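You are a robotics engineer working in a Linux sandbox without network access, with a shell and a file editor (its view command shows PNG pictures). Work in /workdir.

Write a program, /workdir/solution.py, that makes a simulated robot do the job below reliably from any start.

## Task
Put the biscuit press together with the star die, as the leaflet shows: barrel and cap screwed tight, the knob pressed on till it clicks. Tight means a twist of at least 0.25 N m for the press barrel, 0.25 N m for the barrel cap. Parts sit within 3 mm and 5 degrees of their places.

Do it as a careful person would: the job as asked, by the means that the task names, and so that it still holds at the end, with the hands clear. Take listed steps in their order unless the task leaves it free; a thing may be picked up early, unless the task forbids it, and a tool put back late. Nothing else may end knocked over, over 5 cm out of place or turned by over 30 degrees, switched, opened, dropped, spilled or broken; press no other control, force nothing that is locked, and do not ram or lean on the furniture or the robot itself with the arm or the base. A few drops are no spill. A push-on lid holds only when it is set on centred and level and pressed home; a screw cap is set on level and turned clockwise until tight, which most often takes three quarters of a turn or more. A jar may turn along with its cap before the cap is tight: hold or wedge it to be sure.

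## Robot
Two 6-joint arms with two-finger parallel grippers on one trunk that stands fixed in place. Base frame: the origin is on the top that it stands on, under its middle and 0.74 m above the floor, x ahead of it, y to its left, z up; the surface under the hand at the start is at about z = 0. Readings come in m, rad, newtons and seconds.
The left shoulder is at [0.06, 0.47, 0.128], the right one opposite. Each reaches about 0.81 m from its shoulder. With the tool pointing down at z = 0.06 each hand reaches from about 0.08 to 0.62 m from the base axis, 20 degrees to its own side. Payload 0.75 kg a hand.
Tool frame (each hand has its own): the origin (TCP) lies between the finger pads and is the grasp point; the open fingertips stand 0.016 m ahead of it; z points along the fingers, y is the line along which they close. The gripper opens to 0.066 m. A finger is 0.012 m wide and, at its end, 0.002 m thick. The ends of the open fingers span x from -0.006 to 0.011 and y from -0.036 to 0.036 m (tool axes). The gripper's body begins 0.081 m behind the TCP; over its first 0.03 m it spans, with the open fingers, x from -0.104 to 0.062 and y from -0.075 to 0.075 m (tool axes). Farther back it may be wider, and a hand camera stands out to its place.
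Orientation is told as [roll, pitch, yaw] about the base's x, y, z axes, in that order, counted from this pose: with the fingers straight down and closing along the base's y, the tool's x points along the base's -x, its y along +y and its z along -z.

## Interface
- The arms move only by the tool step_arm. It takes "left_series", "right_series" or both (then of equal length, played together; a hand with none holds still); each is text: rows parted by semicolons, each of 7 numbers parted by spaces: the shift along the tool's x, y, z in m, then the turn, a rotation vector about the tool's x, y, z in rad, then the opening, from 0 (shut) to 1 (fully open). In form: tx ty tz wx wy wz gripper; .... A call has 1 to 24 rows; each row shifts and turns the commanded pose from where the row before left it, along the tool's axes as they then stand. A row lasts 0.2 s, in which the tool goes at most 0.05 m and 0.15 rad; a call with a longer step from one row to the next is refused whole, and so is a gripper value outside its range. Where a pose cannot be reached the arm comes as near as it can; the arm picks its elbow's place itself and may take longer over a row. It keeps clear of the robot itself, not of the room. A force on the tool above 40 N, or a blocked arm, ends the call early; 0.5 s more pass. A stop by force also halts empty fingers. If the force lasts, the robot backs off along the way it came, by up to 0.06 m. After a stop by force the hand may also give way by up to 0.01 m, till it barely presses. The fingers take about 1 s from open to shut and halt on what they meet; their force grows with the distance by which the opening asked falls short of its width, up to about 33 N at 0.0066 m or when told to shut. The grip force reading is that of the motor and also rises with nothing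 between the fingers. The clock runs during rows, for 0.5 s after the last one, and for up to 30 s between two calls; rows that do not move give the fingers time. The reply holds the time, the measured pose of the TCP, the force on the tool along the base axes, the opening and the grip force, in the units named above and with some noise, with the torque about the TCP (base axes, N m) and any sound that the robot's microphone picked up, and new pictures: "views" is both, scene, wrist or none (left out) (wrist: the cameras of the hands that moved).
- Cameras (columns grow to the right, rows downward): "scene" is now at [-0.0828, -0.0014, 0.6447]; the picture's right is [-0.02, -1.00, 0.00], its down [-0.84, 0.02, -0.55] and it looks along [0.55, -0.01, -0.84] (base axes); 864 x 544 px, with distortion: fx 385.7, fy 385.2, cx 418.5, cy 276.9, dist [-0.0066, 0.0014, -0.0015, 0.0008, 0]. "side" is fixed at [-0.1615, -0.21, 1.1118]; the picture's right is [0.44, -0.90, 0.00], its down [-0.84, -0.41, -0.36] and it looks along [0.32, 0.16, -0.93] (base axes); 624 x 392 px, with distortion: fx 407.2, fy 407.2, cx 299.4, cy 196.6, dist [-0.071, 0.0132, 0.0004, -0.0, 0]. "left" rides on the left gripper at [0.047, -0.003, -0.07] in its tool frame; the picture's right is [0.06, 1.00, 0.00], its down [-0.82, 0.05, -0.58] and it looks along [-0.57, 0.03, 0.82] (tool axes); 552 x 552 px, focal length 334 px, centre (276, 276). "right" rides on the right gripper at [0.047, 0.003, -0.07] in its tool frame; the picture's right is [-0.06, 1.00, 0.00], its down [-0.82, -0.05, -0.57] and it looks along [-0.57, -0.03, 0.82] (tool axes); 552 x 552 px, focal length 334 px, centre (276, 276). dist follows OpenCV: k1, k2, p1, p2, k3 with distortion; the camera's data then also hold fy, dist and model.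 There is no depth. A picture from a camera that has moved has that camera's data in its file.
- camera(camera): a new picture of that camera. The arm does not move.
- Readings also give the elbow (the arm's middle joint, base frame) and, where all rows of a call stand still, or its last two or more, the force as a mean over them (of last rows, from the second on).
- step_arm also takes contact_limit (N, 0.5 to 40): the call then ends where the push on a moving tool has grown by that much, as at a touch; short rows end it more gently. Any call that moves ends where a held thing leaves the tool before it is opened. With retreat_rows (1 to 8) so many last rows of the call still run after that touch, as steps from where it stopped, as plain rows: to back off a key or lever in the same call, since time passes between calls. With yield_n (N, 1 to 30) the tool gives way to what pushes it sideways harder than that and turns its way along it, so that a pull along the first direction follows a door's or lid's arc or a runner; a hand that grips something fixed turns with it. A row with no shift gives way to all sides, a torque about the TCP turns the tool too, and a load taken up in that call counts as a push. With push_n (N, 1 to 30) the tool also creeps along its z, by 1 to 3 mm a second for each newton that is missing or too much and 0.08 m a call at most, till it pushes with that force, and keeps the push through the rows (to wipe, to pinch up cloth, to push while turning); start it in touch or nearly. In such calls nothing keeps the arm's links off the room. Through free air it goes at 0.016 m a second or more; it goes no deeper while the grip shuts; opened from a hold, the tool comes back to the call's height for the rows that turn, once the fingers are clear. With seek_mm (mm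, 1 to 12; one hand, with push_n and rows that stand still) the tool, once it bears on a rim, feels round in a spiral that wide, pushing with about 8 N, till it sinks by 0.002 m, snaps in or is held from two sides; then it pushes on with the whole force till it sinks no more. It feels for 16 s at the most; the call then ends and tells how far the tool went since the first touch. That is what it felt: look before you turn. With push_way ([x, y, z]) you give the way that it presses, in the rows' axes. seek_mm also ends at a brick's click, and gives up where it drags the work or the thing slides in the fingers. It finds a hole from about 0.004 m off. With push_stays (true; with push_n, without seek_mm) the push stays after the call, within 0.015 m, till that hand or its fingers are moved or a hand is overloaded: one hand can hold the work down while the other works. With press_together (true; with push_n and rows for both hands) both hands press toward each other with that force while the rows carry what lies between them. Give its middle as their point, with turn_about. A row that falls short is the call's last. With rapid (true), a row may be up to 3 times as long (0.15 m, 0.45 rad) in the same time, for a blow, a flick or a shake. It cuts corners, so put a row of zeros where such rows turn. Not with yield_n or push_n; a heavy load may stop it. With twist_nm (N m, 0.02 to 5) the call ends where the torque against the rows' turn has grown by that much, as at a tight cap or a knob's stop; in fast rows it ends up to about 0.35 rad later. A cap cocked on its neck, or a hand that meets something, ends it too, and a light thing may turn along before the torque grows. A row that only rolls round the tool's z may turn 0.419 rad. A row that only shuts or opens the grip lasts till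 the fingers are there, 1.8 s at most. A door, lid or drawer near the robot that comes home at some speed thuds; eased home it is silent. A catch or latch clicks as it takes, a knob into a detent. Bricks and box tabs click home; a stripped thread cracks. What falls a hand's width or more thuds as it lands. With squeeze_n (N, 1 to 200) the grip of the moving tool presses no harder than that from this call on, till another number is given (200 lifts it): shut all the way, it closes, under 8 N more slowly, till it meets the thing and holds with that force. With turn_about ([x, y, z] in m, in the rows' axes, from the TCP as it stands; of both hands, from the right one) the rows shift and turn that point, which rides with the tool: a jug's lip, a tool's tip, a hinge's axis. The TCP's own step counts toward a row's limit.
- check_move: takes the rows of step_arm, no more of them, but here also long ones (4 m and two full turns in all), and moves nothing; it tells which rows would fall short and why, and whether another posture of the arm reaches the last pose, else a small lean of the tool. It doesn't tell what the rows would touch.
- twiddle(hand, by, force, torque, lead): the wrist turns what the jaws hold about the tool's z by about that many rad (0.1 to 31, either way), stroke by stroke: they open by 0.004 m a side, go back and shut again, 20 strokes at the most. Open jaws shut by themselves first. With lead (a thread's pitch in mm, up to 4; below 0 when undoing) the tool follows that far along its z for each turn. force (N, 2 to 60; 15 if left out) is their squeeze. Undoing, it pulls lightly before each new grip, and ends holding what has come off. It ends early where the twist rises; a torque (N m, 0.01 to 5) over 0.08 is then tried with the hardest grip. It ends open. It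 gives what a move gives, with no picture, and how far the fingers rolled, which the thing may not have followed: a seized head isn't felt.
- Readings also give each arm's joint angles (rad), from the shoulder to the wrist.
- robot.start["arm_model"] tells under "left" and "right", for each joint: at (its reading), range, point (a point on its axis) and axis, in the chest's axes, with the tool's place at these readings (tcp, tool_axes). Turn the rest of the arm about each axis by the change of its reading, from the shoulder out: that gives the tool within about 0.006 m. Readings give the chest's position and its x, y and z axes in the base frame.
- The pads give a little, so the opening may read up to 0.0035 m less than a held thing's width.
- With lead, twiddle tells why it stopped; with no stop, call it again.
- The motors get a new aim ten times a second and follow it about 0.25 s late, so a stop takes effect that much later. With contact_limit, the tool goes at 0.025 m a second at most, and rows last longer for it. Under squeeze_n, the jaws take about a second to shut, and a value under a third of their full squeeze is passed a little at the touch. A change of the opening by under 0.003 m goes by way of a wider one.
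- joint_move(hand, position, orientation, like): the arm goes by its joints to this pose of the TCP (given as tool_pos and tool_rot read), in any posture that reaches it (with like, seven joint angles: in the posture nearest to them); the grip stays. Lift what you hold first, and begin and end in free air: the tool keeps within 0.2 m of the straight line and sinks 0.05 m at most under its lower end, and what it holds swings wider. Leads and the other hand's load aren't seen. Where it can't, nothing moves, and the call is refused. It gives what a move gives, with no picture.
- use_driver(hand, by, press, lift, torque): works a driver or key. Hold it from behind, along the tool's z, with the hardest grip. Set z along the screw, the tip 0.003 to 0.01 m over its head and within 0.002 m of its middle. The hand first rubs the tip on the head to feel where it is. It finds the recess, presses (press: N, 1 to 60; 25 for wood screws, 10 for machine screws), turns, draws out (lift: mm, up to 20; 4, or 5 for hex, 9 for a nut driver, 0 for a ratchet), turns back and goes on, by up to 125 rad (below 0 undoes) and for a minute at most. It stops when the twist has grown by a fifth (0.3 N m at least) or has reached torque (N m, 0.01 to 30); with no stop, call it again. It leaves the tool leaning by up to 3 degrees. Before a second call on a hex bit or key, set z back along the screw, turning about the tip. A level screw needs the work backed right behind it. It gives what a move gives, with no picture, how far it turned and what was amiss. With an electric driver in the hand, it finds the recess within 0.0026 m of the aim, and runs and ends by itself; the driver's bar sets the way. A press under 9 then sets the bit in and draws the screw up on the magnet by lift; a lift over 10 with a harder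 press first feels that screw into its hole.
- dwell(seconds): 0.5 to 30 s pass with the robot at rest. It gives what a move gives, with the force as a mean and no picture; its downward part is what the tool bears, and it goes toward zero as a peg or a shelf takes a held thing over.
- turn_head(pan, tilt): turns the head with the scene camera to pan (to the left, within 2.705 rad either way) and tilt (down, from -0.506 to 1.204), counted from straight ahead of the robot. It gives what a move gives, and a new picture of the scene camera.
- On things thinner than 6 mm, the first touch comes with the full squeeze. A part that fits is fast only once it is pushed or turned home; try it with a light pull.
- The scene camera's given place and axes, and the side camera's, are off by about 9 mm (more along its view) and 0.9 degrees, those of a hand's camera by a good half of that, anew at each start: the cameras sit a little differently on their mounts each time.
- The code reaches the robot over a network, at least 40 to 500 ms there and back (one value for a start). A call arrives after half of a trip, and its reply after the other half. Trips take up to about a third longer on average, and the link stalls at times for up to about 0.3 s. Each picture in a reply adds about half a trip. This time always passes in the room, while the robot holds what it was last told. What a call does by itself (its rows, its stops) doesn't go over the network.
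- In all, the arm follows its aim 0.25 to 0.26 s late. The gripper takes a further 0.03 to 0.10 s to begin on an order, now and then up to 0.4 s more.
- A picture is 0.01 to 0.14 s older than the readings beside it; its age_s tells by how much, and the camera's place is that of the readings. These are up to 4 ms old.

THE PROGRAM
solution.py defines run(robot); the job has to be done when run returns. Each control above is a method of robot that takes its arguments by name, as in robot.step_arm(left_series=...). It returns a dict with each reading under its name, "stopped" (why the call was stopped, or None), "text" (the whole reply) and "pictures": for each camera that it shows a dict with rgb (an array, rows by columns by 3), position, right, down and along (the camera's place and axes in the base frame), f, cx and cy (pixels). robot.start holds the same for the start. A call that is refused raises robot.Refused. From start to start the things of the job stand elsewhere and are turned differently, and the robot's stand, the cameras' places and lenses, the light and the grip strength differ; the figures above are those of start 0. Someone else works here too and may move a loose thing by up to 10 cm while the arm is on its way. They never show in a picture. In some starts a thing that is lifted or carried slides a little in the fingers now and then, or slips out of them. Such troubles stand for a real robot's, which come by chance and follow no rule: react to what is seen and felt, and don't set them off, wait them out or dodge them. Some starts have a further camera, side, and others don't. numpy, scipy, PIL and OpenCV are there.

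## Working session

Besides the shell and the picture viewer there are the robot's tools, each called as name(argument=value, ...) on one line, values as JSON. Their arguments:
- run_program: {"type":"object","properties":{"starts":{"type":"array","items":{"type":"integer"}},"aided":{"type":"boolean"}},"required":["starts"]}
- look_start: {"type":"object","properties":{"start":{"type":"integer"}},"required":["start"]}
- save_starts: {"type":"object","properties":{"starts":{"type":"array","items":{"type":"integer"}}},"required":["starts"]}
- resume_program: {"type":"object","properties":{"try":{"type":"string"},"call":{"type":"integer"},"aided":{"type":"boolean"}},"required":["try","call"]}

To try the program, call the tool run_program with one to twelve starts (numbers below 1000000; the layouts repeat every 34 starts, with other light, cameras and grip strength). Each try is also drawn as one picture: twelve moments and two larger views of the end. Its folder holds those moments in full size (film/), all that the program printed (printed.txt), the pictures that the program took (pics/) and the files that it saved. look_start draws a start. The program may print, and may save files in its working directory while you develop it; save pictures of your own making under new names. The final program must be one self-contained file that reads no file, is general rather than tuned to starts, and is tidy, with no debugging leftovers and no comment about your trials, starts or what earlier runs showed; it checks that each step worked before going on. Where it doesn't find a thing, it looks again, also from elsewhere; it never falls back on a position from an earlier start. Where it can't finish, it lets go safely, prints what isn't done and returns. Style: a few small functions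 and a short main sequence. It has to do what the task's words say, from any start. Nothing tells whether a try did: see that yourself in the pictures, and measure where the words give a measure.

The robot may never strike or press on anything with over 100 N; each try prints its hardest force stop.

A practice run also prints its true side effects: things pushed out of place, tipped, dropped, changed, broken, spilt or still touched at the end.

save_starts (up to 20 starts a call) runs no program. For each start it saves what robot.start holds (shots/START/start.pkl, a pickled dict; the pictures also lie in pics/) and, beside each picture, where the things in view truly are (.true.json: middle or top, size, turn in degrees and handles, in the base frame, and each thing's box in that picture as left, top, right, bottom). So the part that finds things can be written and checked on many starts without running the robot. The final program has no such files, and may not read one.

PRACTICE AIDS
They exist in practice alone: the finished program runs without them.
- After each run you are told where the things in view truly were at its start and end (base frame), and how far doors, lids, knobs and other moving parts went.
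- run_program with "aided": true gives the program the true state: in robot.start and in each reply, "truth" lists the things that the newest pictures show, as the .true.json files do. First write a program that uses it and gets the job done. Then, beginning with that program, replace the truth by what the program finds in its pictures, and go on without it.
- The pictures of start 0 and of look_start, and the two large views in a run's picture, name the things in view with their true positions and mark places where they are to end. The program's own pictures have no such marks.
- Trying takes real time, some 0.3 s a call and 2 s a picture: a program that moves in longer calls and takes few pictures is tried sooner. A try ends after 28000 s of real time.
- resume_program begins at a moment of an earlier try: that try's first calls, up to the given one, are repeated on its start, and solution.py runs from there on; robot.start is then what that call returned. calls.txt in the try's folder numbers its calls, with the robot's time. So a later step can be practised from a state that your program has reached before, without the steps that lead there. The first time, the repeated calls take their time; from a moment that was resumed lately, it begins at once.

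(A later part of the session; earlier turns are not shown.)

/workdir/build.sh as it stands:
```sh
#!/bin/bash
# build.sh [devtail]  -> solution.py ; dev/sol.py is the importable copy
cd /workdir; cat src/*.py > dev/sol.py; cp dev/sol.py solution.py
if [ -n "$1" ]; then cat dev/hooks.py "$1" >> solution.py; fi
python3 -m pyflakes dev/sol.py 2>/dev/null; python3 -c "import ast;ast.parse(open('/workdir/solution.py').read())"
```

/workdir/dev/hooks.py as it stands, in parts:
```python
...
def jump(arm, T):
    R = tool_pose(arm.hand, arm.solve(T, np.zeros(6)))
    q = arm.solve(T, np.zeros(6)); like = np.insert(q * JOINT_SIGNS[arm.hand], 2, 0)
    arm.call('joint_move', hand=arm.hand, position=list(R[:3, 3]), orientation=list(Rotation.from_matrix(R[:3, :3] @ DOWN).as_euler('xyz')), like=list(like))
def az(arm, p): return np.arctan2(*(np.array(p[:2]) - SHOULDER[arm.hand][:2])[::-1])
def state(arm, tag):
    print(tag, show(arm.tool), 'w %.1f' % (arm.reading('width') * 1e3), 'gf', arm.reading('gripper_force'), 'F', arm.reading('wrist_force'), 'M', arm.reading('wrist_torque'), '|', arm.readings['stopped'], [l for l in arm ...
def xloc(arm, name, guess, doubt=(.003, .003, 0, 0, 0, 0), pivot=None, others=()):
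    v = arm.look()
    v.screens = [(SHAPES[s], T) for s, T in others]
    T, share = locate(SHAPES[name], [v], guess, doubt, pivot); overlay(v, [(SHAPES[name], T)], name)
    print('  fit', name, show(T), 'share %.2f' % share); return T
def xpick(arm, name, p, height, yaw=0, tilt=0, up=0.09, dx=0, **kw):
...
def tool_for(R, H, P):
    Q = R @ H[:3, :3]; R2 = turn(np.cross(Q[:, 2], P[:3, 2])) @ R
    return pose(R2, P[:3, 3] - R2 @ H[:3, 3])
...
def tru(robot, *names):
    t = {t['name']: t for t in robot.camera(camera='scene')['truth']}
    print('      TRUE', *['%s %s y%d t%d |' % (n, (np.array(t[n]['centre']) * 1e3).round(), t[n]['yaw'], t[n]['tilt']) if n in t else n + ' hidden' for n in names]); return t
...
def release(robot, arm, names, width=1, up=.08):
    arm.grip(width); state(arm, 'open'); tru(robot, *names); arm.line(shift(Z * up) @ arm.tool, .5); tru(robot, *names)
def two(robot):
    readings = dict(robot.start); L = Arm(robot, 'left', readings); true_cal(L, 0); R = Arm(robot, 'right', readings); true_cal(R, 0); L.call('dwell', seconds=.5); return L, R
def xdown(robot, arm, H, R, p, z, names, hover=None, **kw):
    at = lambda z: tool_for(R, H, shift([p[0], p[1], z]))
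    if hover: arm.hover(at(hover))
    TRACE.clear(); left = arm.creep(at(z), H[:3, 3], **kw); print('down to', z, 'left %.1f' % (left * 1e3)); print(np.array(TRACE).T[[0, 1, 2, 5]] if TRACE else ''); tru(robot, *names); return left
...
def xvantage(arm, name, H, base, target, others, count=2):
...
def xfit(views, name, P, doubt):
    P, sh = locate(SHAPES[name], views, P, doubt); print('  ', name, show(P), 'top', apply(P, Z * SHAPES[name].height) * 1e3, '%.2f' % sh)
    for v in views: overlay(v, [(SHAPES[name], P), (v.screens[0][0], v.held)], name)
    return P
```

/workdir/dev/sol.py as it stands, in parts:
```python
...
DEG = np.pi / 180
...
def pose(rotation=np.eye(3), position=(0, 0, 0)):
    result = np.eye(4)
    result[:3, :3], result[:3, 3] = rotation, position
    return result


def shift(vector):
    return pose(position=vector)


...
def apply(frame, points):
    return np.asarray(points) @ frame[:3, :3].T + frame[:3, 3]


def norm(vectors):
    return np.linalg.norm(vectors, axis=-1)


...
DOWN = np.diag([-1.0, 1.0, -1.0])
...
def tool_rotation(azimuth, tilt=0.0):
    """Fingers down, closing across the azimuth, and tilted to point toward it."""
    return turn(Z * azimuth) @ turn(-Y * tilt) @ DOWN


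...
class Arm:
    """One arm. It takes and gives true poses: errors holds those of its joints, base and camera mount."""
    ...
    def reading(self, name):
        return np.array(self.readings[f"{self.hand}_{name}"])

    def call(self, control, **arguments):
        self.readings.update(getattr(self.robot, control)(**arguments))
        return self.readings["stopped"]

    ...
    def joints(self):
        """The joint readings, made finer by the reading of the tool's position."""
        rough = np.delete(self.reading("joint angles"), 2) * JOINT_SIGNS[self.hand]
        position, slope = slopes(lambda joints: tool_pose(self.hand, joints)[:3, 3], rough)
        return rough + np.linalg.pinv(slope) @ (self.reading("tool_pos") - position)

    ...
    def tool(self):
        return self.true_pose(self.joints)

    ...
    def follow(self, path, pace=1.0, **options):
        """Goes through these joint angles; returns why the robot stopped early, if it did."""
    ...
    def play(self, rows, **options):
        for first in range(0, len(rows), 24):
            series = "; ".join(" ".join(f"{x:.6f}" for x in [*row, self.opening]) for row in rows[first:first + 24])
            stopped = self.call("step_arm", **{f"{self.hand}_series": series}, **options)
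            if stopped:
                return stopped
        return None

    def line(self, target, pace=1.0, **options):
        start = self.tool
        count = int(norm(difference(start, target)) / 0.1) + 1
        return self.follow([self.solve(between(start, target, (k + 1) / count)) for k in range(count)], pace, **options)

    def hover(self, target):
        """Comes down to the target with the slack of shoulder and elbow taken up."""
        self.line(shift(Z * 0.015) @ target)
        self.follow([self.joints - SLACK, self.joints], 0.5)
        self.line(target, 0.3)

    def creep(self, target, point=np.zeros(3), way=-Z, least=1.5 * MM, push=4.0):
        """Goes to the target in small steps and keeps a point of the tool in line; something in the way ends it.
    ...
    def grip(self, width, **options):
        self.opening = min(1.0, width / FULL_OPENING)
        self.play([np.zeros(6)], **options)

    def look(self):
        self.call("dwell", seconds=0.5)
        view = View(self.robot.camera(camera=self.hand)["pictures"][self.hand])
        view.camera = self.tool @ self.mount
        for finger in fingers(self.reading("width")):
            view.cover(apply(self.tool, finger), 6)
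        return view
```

View /workdir/v/m.png

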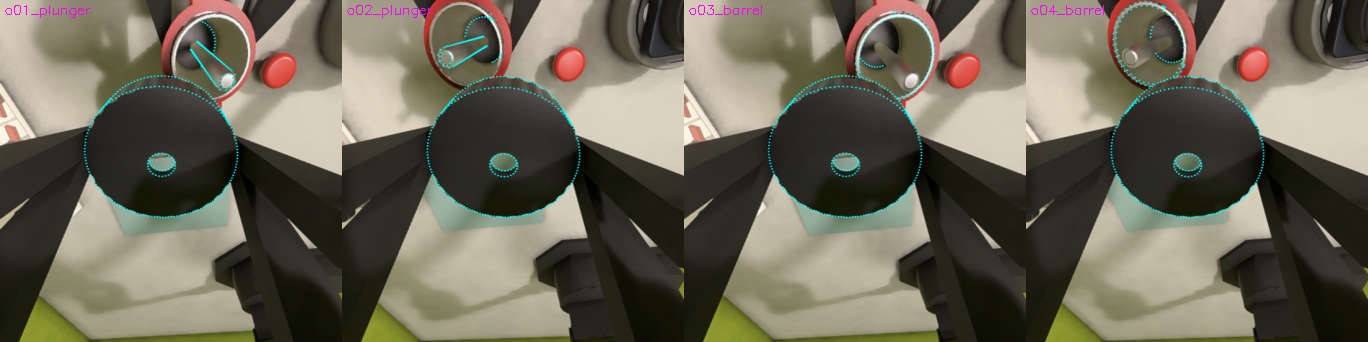

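```bash
cd /workdir && tail -3 runs/025_start0/calls.txt; cat > dev/e14.py <<'EOF'
def run(robot):
    arm, helper = two(robot); arm.opening = helper.opening = 0; names = ['barrel cap', 'finger grip', 'press barrel']
    def pr(stop=''): print('   j5 %.2f' % arm.joints[5], arm.reading('wrist_torque'), arm.reading('wrist_force'), helper.reading('wrist_torque'), 'w %.1f %.1f' % (arm.reading('width') * 1e3, helper.reading('width') * 1e3), arm.tool[:3, 3] * 1e3, (stop or ''))
    pr()
    for k in range(4):
        arm.call('twiddle', hand='left', by=3, force=30, torque=.35, lead=3); state(arm, 'twiddled'); pr(); tru(robot, *names)
        if arm.readings['stopped']: break
    helper.look()
EOF
./build.sh dev/e14.py
```

```text
465 663.5 s camera
466 664.9 s dwell
467 665.1 s camera
```

resume_program(try="025_start0", call=466, aided=true)

```text
start 0: the program ran to its end; ended at 725 s after 5 calls; force stops 0; side effects: press barrel is still touched; press grip is still touched; picture: runs/026_start0/film.png
truly, at the start (base frame, m): die ring middle [0.174, -0.003, 0.009], turned 113.0 degrees; star die middle [0.178, -0.185, 0.019], turned 90.0 degrees; plunger middle [0.084, 0.276, 0.078], turned -90.0 degrees; finger grip middle [0.288, -0.16, 0.019], turned -90.0 degrees; stop sleeve middle [0.048, -0.088, 0.012], turned -167.0 degrees; press barrel middle [0.408, 0.281, 0.055], turned 87.0 degrees; barrel cap middle [0.189, 0.296, 0.016], turned -111.0 degrees; plunger knob middle [0.096, 0.035, 0.015], turned 46.0 degrees; ribbon die middle [0.178, -0.26, 0.019], turned 90.0 degrees; yellow t-shirt middle [0.2, -0.693, 0.011]; barrel board middle [0.238, 0.22, 0.004], turned -90.0 degrees; die board middle [0.238, -0.185, 0.008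], turned -90.0 degrees
truly, at the end (base frame, m): die ring middle [0.181, -0.001, 0.009], turned 112.0 degrees; plunger middle [0.18, 0.0, 0.087], turned -89.0 degrees; finger grip middle [0.179, -0.001, 0.107], turned -95.0 degrees; stop sleeve middle [0.048, -0.088, 0.012], turned -167.0 degrees; press barrel middle [0.18, -0.001, 0.064], turned 32.0 degrees; barrel cap middle [0.179, 0.0, 0.123], turned 69.0 degrees; plunger knob middle [0.096, 0.035, 0.015], turned 46.0 degrees; flower die middle [0.178, -0.11, 0.019], turned 90.0 degrees; die board middle [0.238, -0.185, 0.008], turned -90.0 degrees; barrel board middle [0.238, 0.22, 0.004], turned -90.0 degrees; ribbon die middle [0.178, -0.26, 0.019], turned 90.0 degrees; press leaflet middle [0.501, 0.015, 0.133], turned -86.0 degrees
   j5 2.40 [0.38 0.16 0.07] [-0.2  3.3  1.1] [ 0.12  0.   -0.06] w 54.1 45.0 [179.82   3.08 132.42] 
twiddled [177.73   0.5  125.46] tilt [ 1.07 -2.59] w 58.9 gf 33.0 F [ 2.  -2.4  6. ] M [0.16 0.24 0.05] | the arm has no room for the strokes ['fingers rolled: 0.401', 'strokes: 3', 'stopped: the arm has no room for the strokes']
   j5 3.05 [0.16 0.24 0.05] [ 2.  -2.4  6. ] [ 0.07  0.01 -0.07] w 58.9 44.8 [177.73   0.5  125.46] 
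      TRUE barrel cap [179.   0. 123.] y69 t1 | finger grip [179.  -1. 107.] y-95 t1 | press barrel [180.  -1.  64.] y32 t1 |
```

```bash
cd /workdir
cat >> dev/hooks.py <<'EOF'
def ease(arm):
    for _ in range(3):
        F = arm.reading('wrist_force')
        if norm(F) < 4: break
        arm.play([np.r_[arm.tool[:3, :3].T @ F * .0004, 0, 0, 0]]); print('   ease', F, '->', arm.reading('wrist_force'))
def rollto(arm, a):
    q = arm.joints; q0 = q.copy(); q[5] = a; arm.follow([q0 + (q - q0) * k / 4 for k in (1, 2, 3, 4)])
EOF
cat > dev/e14.py <<'EOF'
def run(robot):
    arm, helper = two(robot); arm.opening = helper.opening = 0; names = ['barrel cap', 'finger grip', 'press barrel']
    def pr(stop=''): print('   j5 %.2f' % arm.joints[5], arm.reading('wrist_torque'), arm.reading('wrist_force'), helper.reading('wrist_torque'), 'w %.1f %.1f' % (arm.reading('width') * 1e3, helper.reading('width') * 1e3), arm.tool[:3, 3] * 1e3, (stop or '')[:30])
    P = shift([.181, .001, .115])
    for k in range(4):
        ease(arm); arm.grip(1); pr(); arm.line(shift(Z * .04) @ arm.tool, .5); rollto(arm, -2.7); tru(robot, *names)
        R = tool_for(arm.tool[:3, :3], pose(DOWN), np.eye(4))[:3, :3]; arm.line(pose(R, P[:3, 3] + Z * .05))
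        P = xloc(arm, 'cap', P, [.002, .002, .002, .01, .01, 0]); G = pose(R, P[:3, 3] + Z * .018) @ shift(-X * .002)
        arm.hover(shift(Z * .025) @ G); arm.creep(G); arm.grip(0); ease(arm); pr(); tru(robot, *names)
        for j in range(4):
            stop = arm.play([[0, 0, .003 * .06 / 6.28, 0, 0, .06]] * 22, twist_nm=.2); pr(stop)
            if stop: break
        tru(robot, *names)
        if stop:
            for k in range(12):
                if arm.reading('wrist_torque')[2] > .42: break
                arm.play([[0, 0, 0, 0, 0, .03]]); pr()
            break
    tru(robot, *names); arm.grip(1); pr(); arm.line(shift(Z * .08) @ arm.tool, .5); tru(robot, *names); helper.look()
EOF
./build.sh dev/e14.py
```

```text
(no output)
```

resume_program(try="025_start0", call=466, aided=true)

```text
start 0: the program ran to its end; ended at 829 s after 98 calls; force stops 0; side effects: press barrel is still touched; picture: runs/027_start0/film.png
truly, at the start (base frame, m): die ring middle [0.174, -0.003, 0.009], turned 113.0 degrees; star die middle [0.178, -0.185, 0.019], turned 90.0 degrees; plunger middle [0.084, 0.276, 0.078], turned -90.0 degrees; finger grip middle [0.288, -0.16, 0.019], turned -90.0 degrees; stop sleeve middle [0.048, -0.088, 0.012], turned -167.0 degrees; press barrel middle [0.408, 0.281, 0.055], turned 87.0 degrees; barrel cap middle [0.189, 0.296, 0.016], turned -111.0 degrees; plunger knob middle [0.096, 0.035, 0.015], turned 46.0 degrees; ribbon die middle [0.178, -0.26, 0.019], turned 90.0 degrees; yellow t-shirt middle [0.2, -0.693, 0.011]; barrel board middle [0.238, 0.22, 0.004], turned -90.0 degrees; die board middle [0.238, -0.185, 0.008], turned -90.0 degrees
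truly, at the end (base frame, m): die ring middle [0.18, 0.0, 0.009], turned 111.0 degrees; plunger middle [0.181, 0.0, 0.087], turned -90.0 degrees; finger grip middle [0.18, -0.002, 0.107], turned -94.0 degrees; stop sleeve middle [0.048, -0.088, 0.012], turned -167.0 degrees; press barrel middle [0.18, -0.001, 0.064], turned 32.0 degrees; barrel cap middle [0.18, -0.002, 0.118], turned 15.0 degrees; plunger knob middle [0.096, 0.035, 0.015], turned 46.0 degrees; flower die middle [0.178, -0.11, 0.019], turned 90.0 degrees; die board middle [0.238, -0.185, 0.008], turned -90.0 degrees; barrel board middle [0.238, 0.22, 0.004], turned -90.0 degrees; press leaflet middle [0.501, 0.015, 0.133], turned -86.0 degrees
rel cap [180.  -1. 121.] y147 t0 | finger grip [180.  -1. 107.] y-94 t0 | press barrel [180.  -1.  64.] y32 t0 |
   j5 -1.38 [-0.07 -0.13  0.08] [ 1.1 -3.8  2.2] [ 0.16 -0.02 -0.09] w 54.5 44.6 [180.08   0.01 130.46] 
   j5 -0.06 [-0.52  0.03  0.15] [-1.3  3.1 -1.5] [-0.11 -0.07 -0.03] w 54.5 44.6 [178.16  -1.48 130.11] 
   j5 1.26 [-0.34 -0.1   0.12] [-0.7 -3.3  3. ] [ 0.05  0.04 -0.02] w 54.5 44.6 [177.28  -0.56 129.68] 
   j5 2.59 [ 0.06 -0.02  0.05] [-0.1 -2.8  5. ] [ 0.05  0.1  -0.1 ] w 54.5 44.6 [178.61   1.05 129.14] 
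      TRUE barrel cap [181.  -1. 119.] y-156 t1 | finger grip [181.  -1. 107.] y-94 t1 | press barrel [180.  -1.  64.] y32 t1 |
   ease [-0.1 -2.8  5. ] -> [-1.   0.6  0.3]
   j5 2.59 [-0.27 -0.03 -0.01] [-2.7  6.9 -1.5] [ 0.04  0.02 -0.02] w 65.7 44.6 [179.13   2.03 129.2 ] 
      TRUE barrel cap [180.  -1. 119.] y-156 t0 | finger grip [180.  -1. 107.] y-94 t0 | press barrel [180.  -1.  64.] y32 t0 |
  fit cap [180.04  -1.46 111.48] tilt [0.05 0.02] share 0.71
   ease [ 0.9 -0.2  7.4] -> [-2.8  7.1 -1.3]
   ease [-2.8  7.1 -1.3] -> [  2.7 -13.6  12.8]
   ease [  2.7 -13.6  12.8] -> [-3.3 12.5 -6.3]
   j5 -2.70 [-0.45 -0.19 -0.04] [-3.3 12.5 -6.3] [-0.1   0.15  0.05] w 54.0 44.6 [180.53   0.01 128.81] 
      TRUE barrel cap [181.  -2. 119.] y-156 t1 | finger grip [181.  -2. 107.] y-94 t0 | press barrel [180.  -1.  64.] y32 t0 |
   j5 -1.39 [-0.54 -0.19  0.1 ] [-2.3  6.5 -5.6] [ 0.06  0.1  -0.05] w 54.0 44.6 [181.31  -1.6  129.  ] 
   j5 -0.07 [-0.17 -0.02  0.02] [-1.3 -0.8 -1.9] [ 0.03  0.   -0.04] w 54.0 44.6 [179.4   -3.   129.25] 
   j5 0.56 [ 0.05  0.11 -0.33] [ 1.4 -6.7  1.4] [0.35 0.06 0.24] w 54.0 44.6 [179.    -3.   128.74] stopped in row 12 (left hand):
      TRUE barrel cap [180.  -1. 119.] y17 t1 | finger grip [180.  -1. 108.] y-94 t1 | press barrel [180.  -1.  65.] y32 t1 |
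   j5 0.56 [0.22 0.12 0.11] [ 1.8 -7.3  2.4] [-0.02  0.04 -0.13] w 54.0 44.6 [178.9   -2.89 128.25] 
   j5 0.57 [0.01 0.03 0.4 ] [ 1.2 -3.7  0.3] [-0.32  0.04 -0.3 ] w 54.0 44.6 [178.9   -2.89 128.15] 
   j5 0.60 [-0.06 -0.04  0.49] [-0.4 -2.2 -0.1] [-0.23  0.07 -0.37] w 54.0 44.6 [179.    -2.89 128.15] 
      TRUE barrel cap [180.  -1. 119.] y15 t1 | finger grip [180.  -2. 108.] y-94 t1 | press barrel [180.  -1.  65.] y32 t1 |
   j5 0.63 [-0.02  0.01  0.03] [ 0.7 -2.5 -0.4] [-0.17  0.07 -0.04] w 66.2 44.5 [179.    -2.89 128.25] 
      TRUE barrel cap [180.  -2. 118.] y15 t1 | finger grip [180.  -2. 107.] y-94 t1 | press barrel [180.  -1.  64.] y32 t1 |
```

```bash
cd /workdir && cut -c1-150 runs/027_start0/printed.txt | head -32; tail -1 runs/027_start0/calls.txt
```

```text
   j5 2.40 [0.29 0.03 0.01] [ 0.6 -0.6  0.7] [ 0.14  0.   -0.03] w 66.0 45.0 [180.1    1.97 132.6 ] 
      TRUE barrel cap [181.   2. 124.] y90 t3 | finger grip [181.   1. 108.] y-94 t3 | press barrel [181.  -1.  65.] y32 t3 |
  fit cap [180.34   2.16 115.46] tilt [0.01 0.1 ] share 0.72
   ease [-1.2  1.9  4. ] -> [-1.1  4.7  2. ]
   ease [-1.1  4.7  2. ] -> [ 0.7 -6.8  6. ]
   ease [ 0.7 -6.8  6. ] -> [-2.2 10.1 -5.9]
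   j5 -2.69 [-0.5  -0.21 -0.02] [-2.2 10.1 -5.9] [0.09 0.07 0.01] w 54.0 44.8 [180.55   4.6  132.26] 
      TRUE barrel cap [180.   2. 124.] y90 t3 | finger grip [181.   1. 108.] y-94 t3 | press barrel [181.   0.  65.] y32 t3 |
   j5 -1.38 [-0.42 -0.1   0.07] [ 0.4 -2.  -1.5] [ 0.16  0.16 -0.05] w 53.6 44.8 [180.91   1.98 133.02] 
   j5 -0.06 [-0.33 -0.15  0.08] [-0.6 -3.3 -1.4] [ 0.    0.12 -0.03] w 53.6 44.8 [179.01   1.07 132.9 ] 
   j5 1.26 [-0.5  -0.53  0.1 ] [-1.1 -2.8 -1.5] [ 0.23  0.55 -0.05] w 53.9 44.8 [179.21   1.17 132.7 ] 
   j5 2.58 [-0.52 -0.14  0.06] [-0.7 -0.5 -2.5] [ 0.06  0.19 -0.07] w 54.0 44.8 [178.62   1.18 131.6 ] 
      TRUE barrel cap [181.   0. 122.] y147 t1 | finger grip [181.  -1. 108.] y-94 t1 | press barrel [180.   0.  65.] y32 t1 |
   j5 2.59 [-0.22 -0.12  0.06] [ 0.  -1.1  0.8] [ 0.21  0.02 -0.03] w 66.0 44.8 [179.74   2.8  131.51] 
      TRUE barrel cap [180.  -1. 121.] y147 t1 | finger grip [180.  -1. 107.] y-94 t1 | press barrel [180.  -1.  64.] y32 t1 |
  fit cap [180.16  -1.17 113.44] tilt [-0.01  0.14] share 0.69
   ease [-0.5  1.3  5.9] -> [-1.2  1.9  2.2]
   j5 -2.69 [-0.12 -0.21 -0.02] [-1.2  1.9  2.2] [-0.02  0.02  0.04] w 54.5 44.8 [180.3    1.41 130.7 ] 
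      TRUE barrel cap [180.  -1. 121.] y147 t0 | finger grip [180.  -1. 107.] y-94 t0 | press barrel [180.  -1.  64.] y32 t0 |
   j5 -1.38 [-0.07 -0.13  0.08] [ 1.1 -3.8  2.2] [ 0.16 -0.02 -0.09] w 54.5 44.6 [180.08   0.01 130.46] 
   j5 -0.06 [-0.52  0.03  0.15] [-1.3  3.1 -1.5] [-0.11 -0.07 -0.03] w 54.5 44.6 [178.16  -1.48 130.11] 
   j5 1.26 [-0.34 -0.1   0.12] [-0.7 -3.3  3. ] [ 0.05  0.04 -0.02] w 54.5 44.6 [177.28  -0.56 129.68] 
   j5 2.59 [ 0.06 -0.02  0.05] [-0.1 -2.8  5. ] [ 0.05  0.1  -0.1 ] w 54.5 44.6 [178.61   1.05 129.14] 
      TRUE barrel cap [181.  -1. 119.] y-156 t1 | finger grip [181.  -1. 107.] y-94 t1 | press barrel [180.  -1.  64.] y32 t1 |
   ease [-0.1 -2.8  5. ] -> [-1.   0.6  0.3]
   j5 2.59 [-0.27 -0.03 -0.01] [-2.7  6.9 -1.5] [ 0.04  0.02 -0.02] w 65.7 44.6 [179.13   2.03 129.2 ] 
      TRUE barrel cap [180.  -1. 119.] y-156 t0 | finger grip [180.  -1. 107.] y-94 t0 | press barrel [180.  -1.  64.] y32 t0 |
  fit cap [180.04  -1.46 111.48] tilt [0.05 0.02] share 0.71
   ease [ 0.9 -0.2  7.4] -> [-2.8  7.1 -1.3]
   ease [-2.8  7.1 -1.3] -> [  2.7 -13.6  12.8]
   ease [  2.7 -13.6  12.8] -> [-3.3 12.5 -6.3]
   j5 -2.70 [-0.45 -0.19 -0.04] [-3.3 12.5 -6.3] [-0.1   0.15  0.05] w 54.0 44.6 [180.53   0.01 128.81] 
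564 828.5 s camera
```

```bash
cd /workdir
cat > dev/e15.py <<'EOF'
def run(robot):
    L, R = two(robot); R.opening = 0; site = np.array([.18, -.001, 0]); B = shift(site + Z * .0085)
    R.grip(1); R.line(R.tool @ shift(-Z * .09), .5); R.line(shift(Z * .15) @ R.tool); jump(R, pose(tool_rotation(.8), [.25, -.25, .25])); L.line(shift([0, .2, .05]) @ L.tool)
    for arm, name, p, h, final in ((R, 'sleeve', [.048, -.088, 0], .019, .1255), (L, 'knob', [.096, .035, 0], .022, .1515)):
        names = ['stop sleeve', 'plunger knob', 'plunger', 'press barrel']
        H = xpick(arm, name, p, h, dx=.003, yaw=0 if name == 'sleeve' else 1.2); arm.line(shift(Z * .14) @ arm.tool); Rt = tool_rotation(az(arm, site))
        others = [('cap', shift(site + Z * .1095)), ('plunger', B)] + [('sleeve', shift(site + Z * .1255))] * (name == 'knob')
        H, views = xvantage(arm, name, H, tool_for(Rt, H, shift(site + Z * .195)), ('plunger', B), others)
        P = xfit(views, 'plunger', B, [.002, .002, .0005, .003, .003, 0]); top = apply(P, Z * .155); arm.line(tool_for(Rt, H, shift(top + Z * .03)))
        left = xdown(robot, arm, H, Rt, top, .157, names, hover=.178)
        if left > .004: arm.play([np.zeros(6)] * 3, push_n=4, seek_mm=3); state(arm, 'seek'); tru(robot, *names)
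        left = xdown(robot, arm, H, Rt, top, final - .001, names); state(arm, 'down')
        if name == 'knob':
            for k in range(10):
                arm.line(shift(-Z * .0015) @ arm.tool); state(arm, 'push')
                if 'click' in arm.readings['text']: print(arm.readings['text'], arm.readings.keys()); break
            tru(robot, *names); arm.line(shift(Z * .006) @ arm.tool); state(arm, 'eased')
        release(robot, arm, names, up=.06); arm.look(); arm.line(shift([0, .25 if arm is L else -.25, .02]) @ arm.tool)
EOF
./build.sh dev/e15.py
```

```text
(no output)
```

resume_program(try="027_start0", call=564, aided=true)

```text
start 0: the program ran to its end; ended at 976 s after 130 calls; force stops 1, the hardest at 40 N; side effects: none; picture: runs/028_start0/film.png
truly, at the start (base frame, m): die ring middle [0.174, -0.003, 0.009], turned 113.0 degrees; star die middle [0.178, -0.185, 0.019], turned 90.0 degrees; plunger middle [0.084, 0.276, 0.078], turned -90.0 degrees; finger grip middle [0.288, -0.16, 0.019], turned -90.0 degrees; stop sleeve middle [0.048, -0.088, 0.012], turned -167.0 degrees; press barrel middle [0.408, 0.281, 0.055], turned 87.0 degrees; barrel cap middle [0.189, 0.296, 0.016], turned -111.0 degrees; plunger knob middle [0.096, 0.035, 0.015], turned 46.0 degrees; ribbon die middle [0.178, -0.26, 0.019], turned 90.0 degrees; yellow t-shirt middle [0.2, -0.693, 0.011]; barrel board middle [0.238, 0.22, 0.004], turned -90.0 degrees; die board middle [0.238, -0.185, 0.008], turned -90.0 degrees
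truly, at the end (base frame, m): die ring middle [0.18, 0.002, 0.009], turned 112.0 degrees; plunger middle [0.18, 0.002, 0.086], turned -91.0 degrees; finger grip middle [0.18, 0.001, 0.107], turned -93.0 degrees; stop sleeve middle [0.18, 0.002, 0.138], turned -179.0 degrees; press barrel middle [0.18, 0.002, 0.064], turned 33.0 degrees; barrel cap middle [0.18, 0.002, 0.118], turned 16.0 degrees; plunger knob middle [0.096, 0.035, 0.015], turned 46.0 degrees; ribbon die middle [0.178, -0.26, 0.019], turned 90.0 degrees; die board middle [0.238, -0.185, 0.008], turned -90.0 degrees; flower die middle [0.177, -0.109, 0.019], turned 106.0 degrees; barrel board middle [0.238, 0.22, 0.004], turned -90.0 degrees; press leaflet middle [0.501, 0.015, 0.133], turned -86.0 degrees
[180.   2.  86.] y-91 t0 | press barrel [180.   2.  64.] y33 t0 |
down [175.9   -6.04 203.65] tilt [-6.52 -7.49] w 0.0 gf 24.5 F [ 2.8 -5.6  4. ] M [ 0.24  0.13 -0.07] | None ['stops so far: 1, the hardest at 40 N']
push [176.    -6.32 202.44] tilt [-6.51 -7.51] w 0.0 gf 24.9 F [ 2.3 -6.   4.7] M [ 0.18  0.14 -0.1 ] | None ['stops so far: 1, the hardest at 40 N']
push [176.11  -6.29 200.65] tilt [-6.51 -7.48] w 0.0 gf 25.1 F [ 3.  -5.7  4.5] M [ 0.25  0.18 -0.07] | None ['stops so far: 1, the hardest at 40 N']
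push [176.11  -6.58 200.24] tilt [-6.48 -7.55] w 0.0 gf 24.7 F [ 0.9 -3.8  2.4] M [ 0.2   0.1  -0.06] | None ['stops so far: 1, the hardest at 40 N']
push [175.72  -6.46 199.14] tilt [-6.52 -7.48] w 0.0 gf 24.6 F [ 2.3 -5.2  3.9] M [ 0.27  0.1  -0.05] | None ['stops so far: 1, the hardest at 40 N']
push [175.72  -6.63 196.94] tilt [-6.52 -7.48] w 0.0 gf 24.4 F [ 2.2 -4.9  3.8] M [ 0.2   0.13 -0.02] | None ['stops so far: 1, the hardest at 40 N']
push [175.92  -6.61 196.14] tilt [-6.49 -7.51] w 0.0 gf 24.6 F [ 1.9 -5.8  4.3] M [ 0.24  0.11 -0.08] | None ['stops so far: 1, the hardest at 40 N']
push [175.93  -6.78 194.44] tilt [-6.48 -7.56] w 0.0 gf 24.6 F [ 1.6 -5.8  4.5] M [ 0.23  0.1  -0.04] | None ['stops so far: 1, the hardest at 40 N']
push [176.14  -6.64 192.04] tilt [-6.49 -7.47] w 0.0 gf 24.8 F [ 2.1 -5.   4.2] M [ 0.25  0.16 -0.04] | None ['stops so far: 1, the hardest at 40 N']
push [175.64  -6.72 190.83] tilt [-6.52 -7.46] w 0.0 gf 25.2 F [ 1.9 -5.1  4.2] M [ 0.24  0.13 -0.02] | None ['stops so far: 1, the hardest at 40 N']
push [175.85  -6.58 188.54] tilt [-6.52 -7.42] w 0.0 gf 24.9 F [ 1.8 -6.2  4.6] M [ 0.26  0.15 -0.02] | None ['stops so far: 1, the hardest at 40 N']
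      TRUE stop sleeve [180.   2. 138.] y-179 t0 | plunger knob [96. 35. 15.] y46 t0 | plunger [180.   2.  86.] y-91 t0 | press barrel [180.   2.  64.] y33 t0 |
eased [175.86  -5.61 190.35] tilt [-6.58 -7.17] w 0.0 gf 24.9 F [-2.2  7.5 -5.1] M [-0.24 -0.06  0.05] | None ['stops so far: 1, the hardest at 40 N']
open [175.66  -5.72 190.95] tilt [-6.59 -7.18] w 66.1 gf 0.1 F [-1.2  3.2 -1.9] M [-0.01 -0.02  0.01] | None ['stops so far: 1, the hardest at 40 N']
      TRUE stop sleeve [180.   2. 138.] y-179 t0 | plunger knob [96. 35. 15.] y46 t0 | plunger [180.   2.  86.] y-91 t0 | press barrel [180.   2.  64.] y33 t0 |
      TRUE stop sleeve [180.   2. 138.] y-179 t0 | plunger knob [96. 35. 15.] y46 t0 | plunger [180.   2.  86.] y-91 t0 | press barrel [180.   2.  64.] y33 t0 |
```

```bash
cd /workdir && cut -c1-170 runs/028_start0/printed.txt | head -56
```

```text
  fit sleeve [ 47.88 -87.59  -0.  ] tilt [0. 0.] share 0.92
at grasp -0.4 [ 48.18 -84.51  18.64] tilt [0.13 0.06] w 65.8 gf 0.0 F [0.1 1.7 3.7] M [-0.28  0.02 -0.05] | None []
shut [ 48.58 -85.31  16.85] tilt [ 0.15 -0.2 ] w 18.3 gf 33.4 F [-0.1  1.6 10.5] M [-0.28  0.07 -0.02] | None []
lifted [ 48.75 -89.49  58.97] tilt [ 0.24 -2.35] w 18.3 gf 33.5 F [-0.2 -0.5 -5.6] M [ 0.23 -0.04 -0.01] | None []
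  fit sleeve [ 48.5  -91.83  42.6 ] tilt [-0.15  2.58] share 0.85
  in hand [ 2.2   0.8  16.85] tilt [ 0.21 -0.15] -> [ 1.66  0.37 16.45] tilt [-0.22 -0.1 ]
vantage [(30, np.float64(0.0), np.float64(0.0)), (25, np.float64(0.0), np.float64(-0.06))]
  H [ 2.1   0.07 17.13] tilt [ 0.53 -0.19] 0.81072724
  H [ 1.87  0.04 17.35] tilt [ 0.77 -0.19] 0.8115351
   plunger [180.53  -0.04   8.58] tilt [-0.    0.08] top [180.53   0.18 163.58] 0.64
down to 0.157 left -1.0
[[-0.54 -0.67 -0.08  0.23  0.43  0.43  0.42]
 [ 1.17  0.25 -0.07  0.25  0.44  0.34  0.01]
 [15.57  7.59  5.7   3.99  1.99  1.49 -1.  ]
 [ 4.8   4.6   5.4   4.2   4.    4.8   4.4 ]]
      TRUE stop sleeve [181.   0. 167.] y177 t1 | plunger knob [96. 35. 15.] y46 t0 | plunger [181.   1.  86.] y-90 t0 | press barrel [180.   0.  64.] y32 t0 |
down to 0.1245 left 0.9
[[ 0.41  0.3   0.62  0.32  0.53  0.54  0.34  0.03 -0.07 -0.06]
 [-0.25 -0.67  0.09 -0.45 -0.13  0.41  0.53 -0.23 -0.23  0.09]
 [21.71 16.12 14.5   9.61  7.6   6.79  5.59  2.7   1.2   0.9 ]
 [ 3.5   4.    4.1   4.5   3.1   3.4   3.7   4.1   3.5  10.2 ]]
      TRUE stop sleeve [181.   1. 138.] y177 t1 | plunger knob [96. 35. 15.] y46 t0 | plunger [181.   1.  86.] y-90 t0 | press barrel [180.   0.  64.] y32 t0 |
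down [181.05   2.52 142.69] tilt [-0.23 -1.45] w 18.3 gf 32.9 F [ 2.9  7.3 10.2] M [-0.21  0.06  0.  ] | None []
open [180.75   2.62 142.59] tilt [-0.3  -1.36] w 65.7 gf 0.1 F [0.3 3.7 1.1] M [-0.07 -0.05 -0.03] | None []
      TRUE stop sleeve [181.   0. 138.] y177 t0 | plunger knob [96. 35. 15.] y46 t0 | plunger [181.   1.  86.] y-90 t0 | press barrel [180.   0.  64.] y32 t0 |
      TRUE stop sleeve [181.   0. 138.] y177 t0 | plunger knob [96. 35. 15.] y46 t0 | plunger [181.   1.  86.] y-90 t0 | press barrel [180.   0.  64.] y32 t0 |
  fit knob [95.61 35.02 -0.  ] tilt [0. 0.] share 0.95
at grasp 34.6 [100.46  28.63  56.61] tilt [ 3.59 -9.82] w 66.0 gf 0.1 F [  3.9 -11.4  27. ] M [ 0.03 -1.63 -0.12] | None ['stops so far: 1, the hardest at 40 N']
shut [100.03  28.8   56.15] tilt [  3.86 -10.05] w 0.0 gf 24.6 F [ 2.9 -4.  22.4] M [-0.45 -1.69 -0.15] | None ['stops so far: 1, the hardest at 40 N']
lifted [95.16 40.97 74.99] tilt [ 2.41 -3.76] w 0.0 gf 24.6 F [ 0.7 -0.5 -6.4] M [-0.24 -0.09 -0.05] | None ['stops so far: 1, the hardest at 40 N']
  fit knob [88.45 53.04 19.89] tilt [ 1.94 -6.19] share 0.17
  in hand [13.19 12.11 53.76] tilt [-7.11 -8.08] -> [13.46 12.04 53.86] tilt [-7.21 -8.05]
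vantage [(26, np.float64(0.0), np.float64(-0.03)), (25, np.float64(-0.03), np.float64(0.03))]
  H [ 9.66 11.97 53.81] tilt [-5.68 -8.03] 0.24850297
  H [12.01 12.43 53.52] tilt [-6.66 -8.2 ] 0.3615657
   plunger [179.     1.41   8.51] tilt [-0.02  0.06] top [178.96   1.57 163.51] 0.68
down to 0.157 left -1.0
[[-1.74 -0.18  0.35  0.57  0.56  0.43]
 [-0.44 -0.5   0.54  0.11 -0.15  0.71]
 [15.4  10.82  4.86  3.95  1.85 -1.02]
 [ 4.    4.5   3.9   4.6   4.9   4.1 ]]
      TRUE stop sleeve [180.   2. 138.] y-179 t0 | plunger knob [96. 35. 15.] y46 t0 | plunger [180.   2.  86.] y-91 t0 | press barrel [180.   2.  64.] y33 t0 |
down to 0.1505 left -2.5
[[ 0.43  0.51  0.29  0.53 -0.21]
 [ 0.5   0.47  0.77 -0.33 -0.11]
 [ 4.97  3.27  2.08  1.05 -2.52]
 [ 4.9   4.6   4.2   3.7   4.  ]]
      TRUE stop sleeve [180.   2. 138.] y-179 t0 | plunger knob [96. 35. 15.] y46 t0 | plunger [180.   2.  86.] y-91 t0 | press barrel [180.   2.  64.] y33 t0 |
down [175.9   -6.04 203.65] tilt [-6.52 -7.49] w 0.0 gf 24.5 F [ 2.8 -5.6  4. ] M [ 0.24  0.13 -0.07] | None ['stops so far: 1, the hardest at 40 N']
push [176.    -6.32 202.44] tilt [-6.51 -7.51] w 0.0 gf 24.9 F [ 2.3 -6.   4.7] M [ 0.18  0.14 -0.1 ] | None ['stops so far: 1, the hardest at 40 N']
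push [176.11  -6.29 200.65] tilt [-6.51 -7.48] w 0.0 gf 25.1 F [ 3.  -5.7  4.5] M [ 0.25  0.18 -0.07] | None ['stops so far: 1, the hardest at 40 N']
push [176.11  -6.58 200.24] tilt [-6.48 -7.55] w 0.0 gf 24.7 F [ 0.9 -3.8  2.4] M [ 0.2   0.1  -0.06] | None ['stops so far: 1, the hardest at 40 N']
push [175.72  -6.46 199.14] tilt [-6.52 -7.48] w 0.0 gf 24.6 F [ 2.3 -5.2  3.9] M [ 0.27  0.1  -0.05] | None ['stops so far: 1, the hardest at 40 N']
push [175.72  -6.63 196.94] tilt [-6.52 -7.48] w 0.0 gf 24.4 F [ 2.2 -4.9  3.8] M [ 0.2   0.13 -0.02] | None ['stops so far: 1, the hardest at 40 N']
push [175.92  -6.61 196.14] tilt [-6.49 -7.51] w 0.0 gf 24.6 F [ 1.9 -5.8  4.3] M [ 0.24  0.11 -0.08] | None ['stops so far: 1, the hardest at 40 N']
push [175.93  -6.78 194.44] tilt [-6.48 -7.56] w 0.0 gf 24.6 F [ 1.6 -5.8  4.5] M [ 0.23  0.1  -0.04] | None ['stops so far: 1, the hardest at 40 N']
```

```bash
cd /workdir
grep -n "joint_move" runs/028_start0/calls.txt | tail -3; python3 - <<'EOF'
s=open('dev/e15.py').read()
s=s.replace("R.opening = 0; ","").replace("[.18, -.001, 0]","[.18, 0, 0]")
a=s.index("    R.grip(1)");b=s.index("    for arm")
s=s[:a]+s[b:]
s=s.replace("(R, 'sleeve', [.048, -.088, 0], .019, .1255), ","").replace(".022, .1515)):",".021, .1515),):").replace("yaw=0 if name == 'sleeve' else 1.2","yaw=.35, tilt=40 * DEG").replace("Rt = tool_rotation(az(arm, site))","Rt = tool_rotation(az(arm, site), 40 * DEG)").replace("dx=.003","dx=.002")
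s=s.replace("""            for k in range(10):
                arm.line""","""            release(robot, arm, names, up=.06); arm.grip(0); Rt = tool_rotation(az(arm, site)); T = pose(Rt, top + Z * .03) @ shift([-.003, 0, -.0165]); arm.line(shift(Z * .02) @ T)
            arm.hover(shift(Z * .01) @ T); arm.creep(shift(-Z * .02) @ T); state(arm, 'touch')
            for k in range(12):
                arm.line""")
open('dev/e15.py','w').write(s)
EOF
./build.sh dev/e15.py
```

```text
569:569 838.6 s joint_move
571:571 843.0 s joint_move
631:631 909.0 s joint_move
```

resume_program(try="028_start0", call=630, aided=true)

```text
start 0: the program ran to its end; ended at 1002 s after 89 calls; force stops 0; side effects: none; picture: runs/029_start0/film.png
truly, at the start (base frame, m): die ring middle [0.174, -0.003, 0.009], turned 113.0 degrees; star die middle [0.178, -0.185, 0.019], turned 90.0 degrees; plunger middle [0.084, 0.276, 0.078], turned -90.0 degrees; finger grip middle [0.288, -0.16, 0.019], turned -90.0 degrees; stop sleeve middle [0.048, -0.088, 0.012], turned -167.0 degrees; press barrel middle [0.408, 0.281, 0.055], turned 87.0 degrees; barrel cap middle [0.189, 0.296, 0.016], turned -111.0 degrees; plunger knob middle [0.096, 0.035, 0.015], turned 46.0 degrees; ribbon die middle [0.178, -0.26, 0.019], turned 90.0 degrees; yellow t-shirt middle [0.2, -0.693, 0.011]; barrel board middle [0.238, 0.22, 0.004], turned -90.0 degrees; die board middle [0.238, -0.185, 0.008], turned -90.0 degrees
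truly, at the end (base frame, m): die ring middle [0.182, -0.001, 0.009], turned 112.0 degrees; plunger middle [0.182, -0.001, 0.086], turned -90.0 degrees; finger grip middle [0.182, -0.002, 0.107], turned -93.0 degrees; stop sleeve middle [0.181, -0.002, 0.138], turned -173.0 degrees; press barrel middle [0.182, -0.001, 0.064], turned 33.0 degrees; barrel cap middle [0.182, -0.001, 0.118], turned 16.0 degrees; plunger knob middle [0.182, -0.001, 0.167], turned 37.0 degrees; ribbon die middle [0.178, -0.26, 0.019], turned 90.0 degrees; die board middle [0.238, -0.185, 0.008], turned -90.0 degrees; flower die middle [0.177, -0.109, 0.019], turned 106.0 degrees; barrel board middle [0.238, 0.22, 0.004], turned -90.0 degrees; press leaflet middle [0.501, 0.015, 0.133], turned -86.0 degrees
  TRUE stop sleeve [182.  -2. 138.] y178 t0 | plunger knob [182.  -2. 167.] y37 t0 | plunger [182.  -2.  86.] y-90 t0 | press barrel [182.  -2.  64.] y32 t0 |
      TRUE stop sleeve [182.  -2. 138.] y178 t0 | plunger knob [182.  -2. 167.] y37 t0 | plunger [182.  -2.  86.] y-90 t0 | press barrel [182.  -2.  64.] y32 t0 |
touch [180.33  -2.97 198.45] tilt [-0.3   0.63] w 0.0 gf 23.4 F [  3.1 -12.4  10.2] M [ 0.24  0.04 -0.01] | None []
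push [180.34  -2.56 198.45] tilt [-0.23  0.39] w 0.0 gf 24.2 F [  3.4 -11.6   8.8] M [ 0.28 -0.01  0.01] | None []
push [180.15  -2.16 198.46] tilt [-0.19  0.25] w 0.0 gf 24.3 F [  3.7 -11.9  11. ] M [0.21 0.05 0.03] | None []
push [180.24  -2.86 198.45] tilt [-0.11 -0.1 ] w 0.0 gf 23.9 F [  3.6 -12.7  14.3] M [ 0.26  0.04 -0.02] | None []
push [180.06  -2.25 198.44] tilt [-0.16 -0.3 ] w 0.0 gf 24.2 F [  1.8 -10.   10.1] M [0.19 0.07 0.01] | None []
push [180.07  -1.74 198.15] tilt [-0.16 -0.28] w 0.0 gf 23.8 F [ 0.5 -6.3  9.9] M [0.23 0.06 0.02] | None []
push [180.07  -1.84 198.15] tilt [-0.08 -0.58] w 0.0 gf 23.5 F [  3.2 -12.8  15.8] M [0.29 0.09 0.04] | None []
push [179.98  -1.64 198.05] tilt [-0.05 -0.71] w 0.0 gf 24.5 F [  2.  -10.3  11.1] M [ 0.27  0.02 -0.02] | None []
push [179.58  -1.44 198.25] tilt [-0.03 -0.85] w 0.0 gf 23.7 F [ 0.2 -1.2  4.9] M [ 0.02 -0.02  0.  ] | None []
push [179.77  -1.74 198.25] tilt [-0.02 -0.86] w 0.0 gf 24.4 F [ 1.  -4.6 14.2] M [ 0.23  0.05 -0.03] | None []
push [179.78  -1.74 198.15] tilt [ 0.   -0.94] w 0.0 gf 24.4 F [ 1.5 -6.3 21.1] M [ 0.33  0.14 -0.02] | None []
push [179.68  -1.73 198.14] tilt [ 0.07 -1.21] w 0.0 gf 24.2 F [ 1.8 -6.6 12.5] M [ 0.35 -0.04 -0.03] | None []
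push [179.58  -1.63 198.15] tilt [ 0.08 -1.28] w 0.0 gf 24.5 F [ 0.8 -5.1 24.5] M [0.45 0.15 0.  ] | None []
      TRUE stop sleeve [181.   0. 138.] y176 t0 | plunger knob [181.   1. 167.] y37 t1 | plunger [182.   0.  86.] y-90 t1 | press barrel [182.  -1.  64.] y33 t0 |
eased [179.59  -0.54 198.46] tilt [-0.03 -0.81] w 0.0 gf 24.7 F [-3.4  9.8  3. ] M [-0.31 -0.01  0.01] | None []
open [180.19  -0.25 198.91] tilt [ 0.25 -0.68] w 66.1 gf 0.0 F [ 0.5 -4.5 13. ] M [ 0.43 -0.22  0.  ] | None []
      TRUE stop sleeve [200.   4. 140.] y178 t7 | plunger knob [204.   5. 169.] y37 t8 | plunger [193.   2.  89.] y-90 t8 | press barrel [190.   1.  67.] y33 t7 |
      TRUE stop sleeve [181.  -2. 138.] y-173 t0 | plunger knob [182.  -1. 167.] y37 t0 | plunger [182.  -1.  86.] y-90 t0 | press barrel [182.  -1.  64.] y33 t0 |
```

```bash
cd /workdir && cut -c1-190 runs/029_start0/printed.txt | head -34
```

```text
  fit knob [94.7  35.33  0.  ] tilt [0. 0.] share 0.56
at grasp 0.3 [95.75 34.81 22.6 ] tilt [ 15.03 -33.41] w 66.0 gf 0.0 F [ 0.7 -0.3  2.6] M [0.01 0.04 0.07] | None []
shut [95.66 34.1  22.99] tilt [ 15.06 -33.69] w 30.6 gf 32.6 F [ 0.2 -1.   5. ] M [ 0.06  0.09 -0.05] | None []
lifted [95.53 39.37 63.8 ] tilt [ 15.22 -31.52] w 30.4 gf 32.8 F [ 1.1 -1.4 -5.4] M [-0.15  0.12 -0.17] | None []
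  fit knob [94.73 41.19 42.46] tilt [ 0.27 -3.81] share 0.78
  in hand [15.97 -0.28 16.61] tilt [-36.9   -0.24] -> [14.6  -0.44 15.69] tilt [-37.76  -0.09]
vantage [(30, np.float64(0.0), np.float64(0.0)), (23, np.float64(0.0), np.float64(-0.06))]
  H [16.08 -0.88 15.52] tilt [-38.33   0.08] 0.82911223
  H [15.99 -0.75 15.7 ] tilt [-38.25   0.02] 0.83516484
   plunger [179.87  -0.18   8.82] tilt [ 0.01 -0.  ] top [179.88  -0.19 163.82] 0.82
down to 0.157 left -0.5
[[ 0.94 -0.14 -0.58 -0.66 -0.56 -1.16 -0.94 -0.7 ]
 [ 0.52  0.01  0.34 -0.62 -0.3   0.59  0.33 -0.21]
 [15.37 11.67  9.37  6.36  4.37  2.08  0.77 -0.46]
 [ 3.4   4.6   3.5   3.7   4.6   4.2   3.5   4.1 ]]
      TRUE stop sleeve [181.   0. 138.] y177 t0 | plunger knob [180.   0. 170.] y37 t3 | plunger [181.   0.  87.] y-90 t0 | press barrel [180.   0.  64.] y32 t0 |
down to 0.1505 left 2.1
[[-0.52  0.33  0.47  0.63  0.66  1.08]
 [-0.28 -1.02 -0.54 -0.21 -0.45 -1.36]
 [ 5.04  4.12  2.74  2.36  2.36  2.06]
 [ 3.4   4.6   3.3   6.5   8.   13.3 ]]
      TRUE stop sleeve [182.  -2. 138.] y178 t0 | plunger knob [182.  -1. 167.] y37 t1 | plunger [182.  -2.  86.] y-90 t0 | press barrel [182.  -2.  64.] y32 t0 |
down [182.04  -2.43 174.93] tilt [  9.85 -37.55] w 30.3 gf 33.0 F [ 0.7 -2.2 13.3] M [0.13 0.14 0.05] | None []
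open [182.26  -1.8  171.66] tilt [  9.91 -37.26] w 66.0 gf 0.1 F [1.4 0.7 2.6] M [-0.25  0.    0.02] | None []
      TRUE stop sleeve [182.  -2. 138.] y178 t0 | plunger knob [182.  -2. 167.] y37 t0 | plunger [182.  -2.  86.] y-90 t0 | press barrel [182.  -2.  64.] y32 t0 |
      TRUE stop sleeve [182.  -2. 138.] y178 t0 | plunger knob [182.  -2. 167.] y37 t0 | plunger [182.  -2.  86.] y-90 t0 | press barrel [182.  -2.  64.] y32 t0 |
touch [180.33  -2.97 198.45] tilt [-0.3   0.63] w 0.0 gf 23.4 F [  3.1 -12.4  10.2] M [ 0.24  0.04 -0.01] | None []
push [180.34  -2.56 198.45] tilt [-0.23  0.39] w 0.0 gf 24.2 F [  3.4 -11.6   8.8] M [ 0.28 -0.01  0.01] | None []
push [180.15  -2.16 198.46] tilt [-0.19  0.25] w 0.0 gf 24.3 F [  3.7 -11.9  11. ] M [0.21 0.05 0.03] | None []
push [180.24  -2.86 198.45] tilt [-0.11 -0.1 ] w 0.0 gf 23.9 F [  3.6 -12.7  14.3] M [ 0.26  0.04 -0.02] | None []
push [180.06  -2.25 198.44] tilt [-0.16 -0.3 ] w 0.0 gf 24.2 F [  1.8 -10.   10.1] M [0.19 0.07 0.01] | None []
push [180.07  -1.74 198.15] tilt [-0.16 -0.28] w 0.0 gf 23.8 F [ 0.5 -6.3  9.9] M [0.23 0.06 0.02] | None []
push [180.07  -1.84 198.15] tilt [-0.08 -0.58] w 0.0 gf 23.5 F [  3.2 -12.8  15.8] M [0.29 0.09 0.04] | None []
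push [179.98  -1.64 198.05] tilt [-0.05 -0.71] w 0.0 gf 24.5 F [  2.  -10.3  11.1] M [ 0.27  0.02 -0.02] | None []
```

```bash
cd /workdir && cat >> dev/hooks.py <<'EOF'
_call = Arm.call
def _loud(self, control, **a):
    r = _call(self, control, **a); odd = [l for l in self.readings['text'].split('\n') if not l.startswith(('left_', 'right_', 'chest', 'head', 't:', 'stops so far')) and 'allow a turn' not in l]
    if odd: print('  ** %s t=%.0f' % (control, self.readings['t']), odd, [(k, v) for k, v in self.readings.items() if 'sound' in k or 'hear' in k])
    return r
Arm.call = _loud
EOF
python3 - <<'EOF'
s=open('dev/e15.py').read()
a=s.index("            release(robot, arm, names, up=.06); arm.grip(0)");b=s.index("            tru(robot, *names); arm.line(shift(Z * .006)")
s=s[:a]+"""            for f in (8, 14, 20, 26):
                arm.play([np.zeros(6)] * 10, push_n=f, push_way=list(arm.tool[:3, :3].T @ -Z)); state(arm, 'push %d' % f); tru(robot, *names)
"""+s[b:]
open('dev/e15.py','w').write(s)
EOF
./build.sh dev/e15.py
```

```text
(no output)
```

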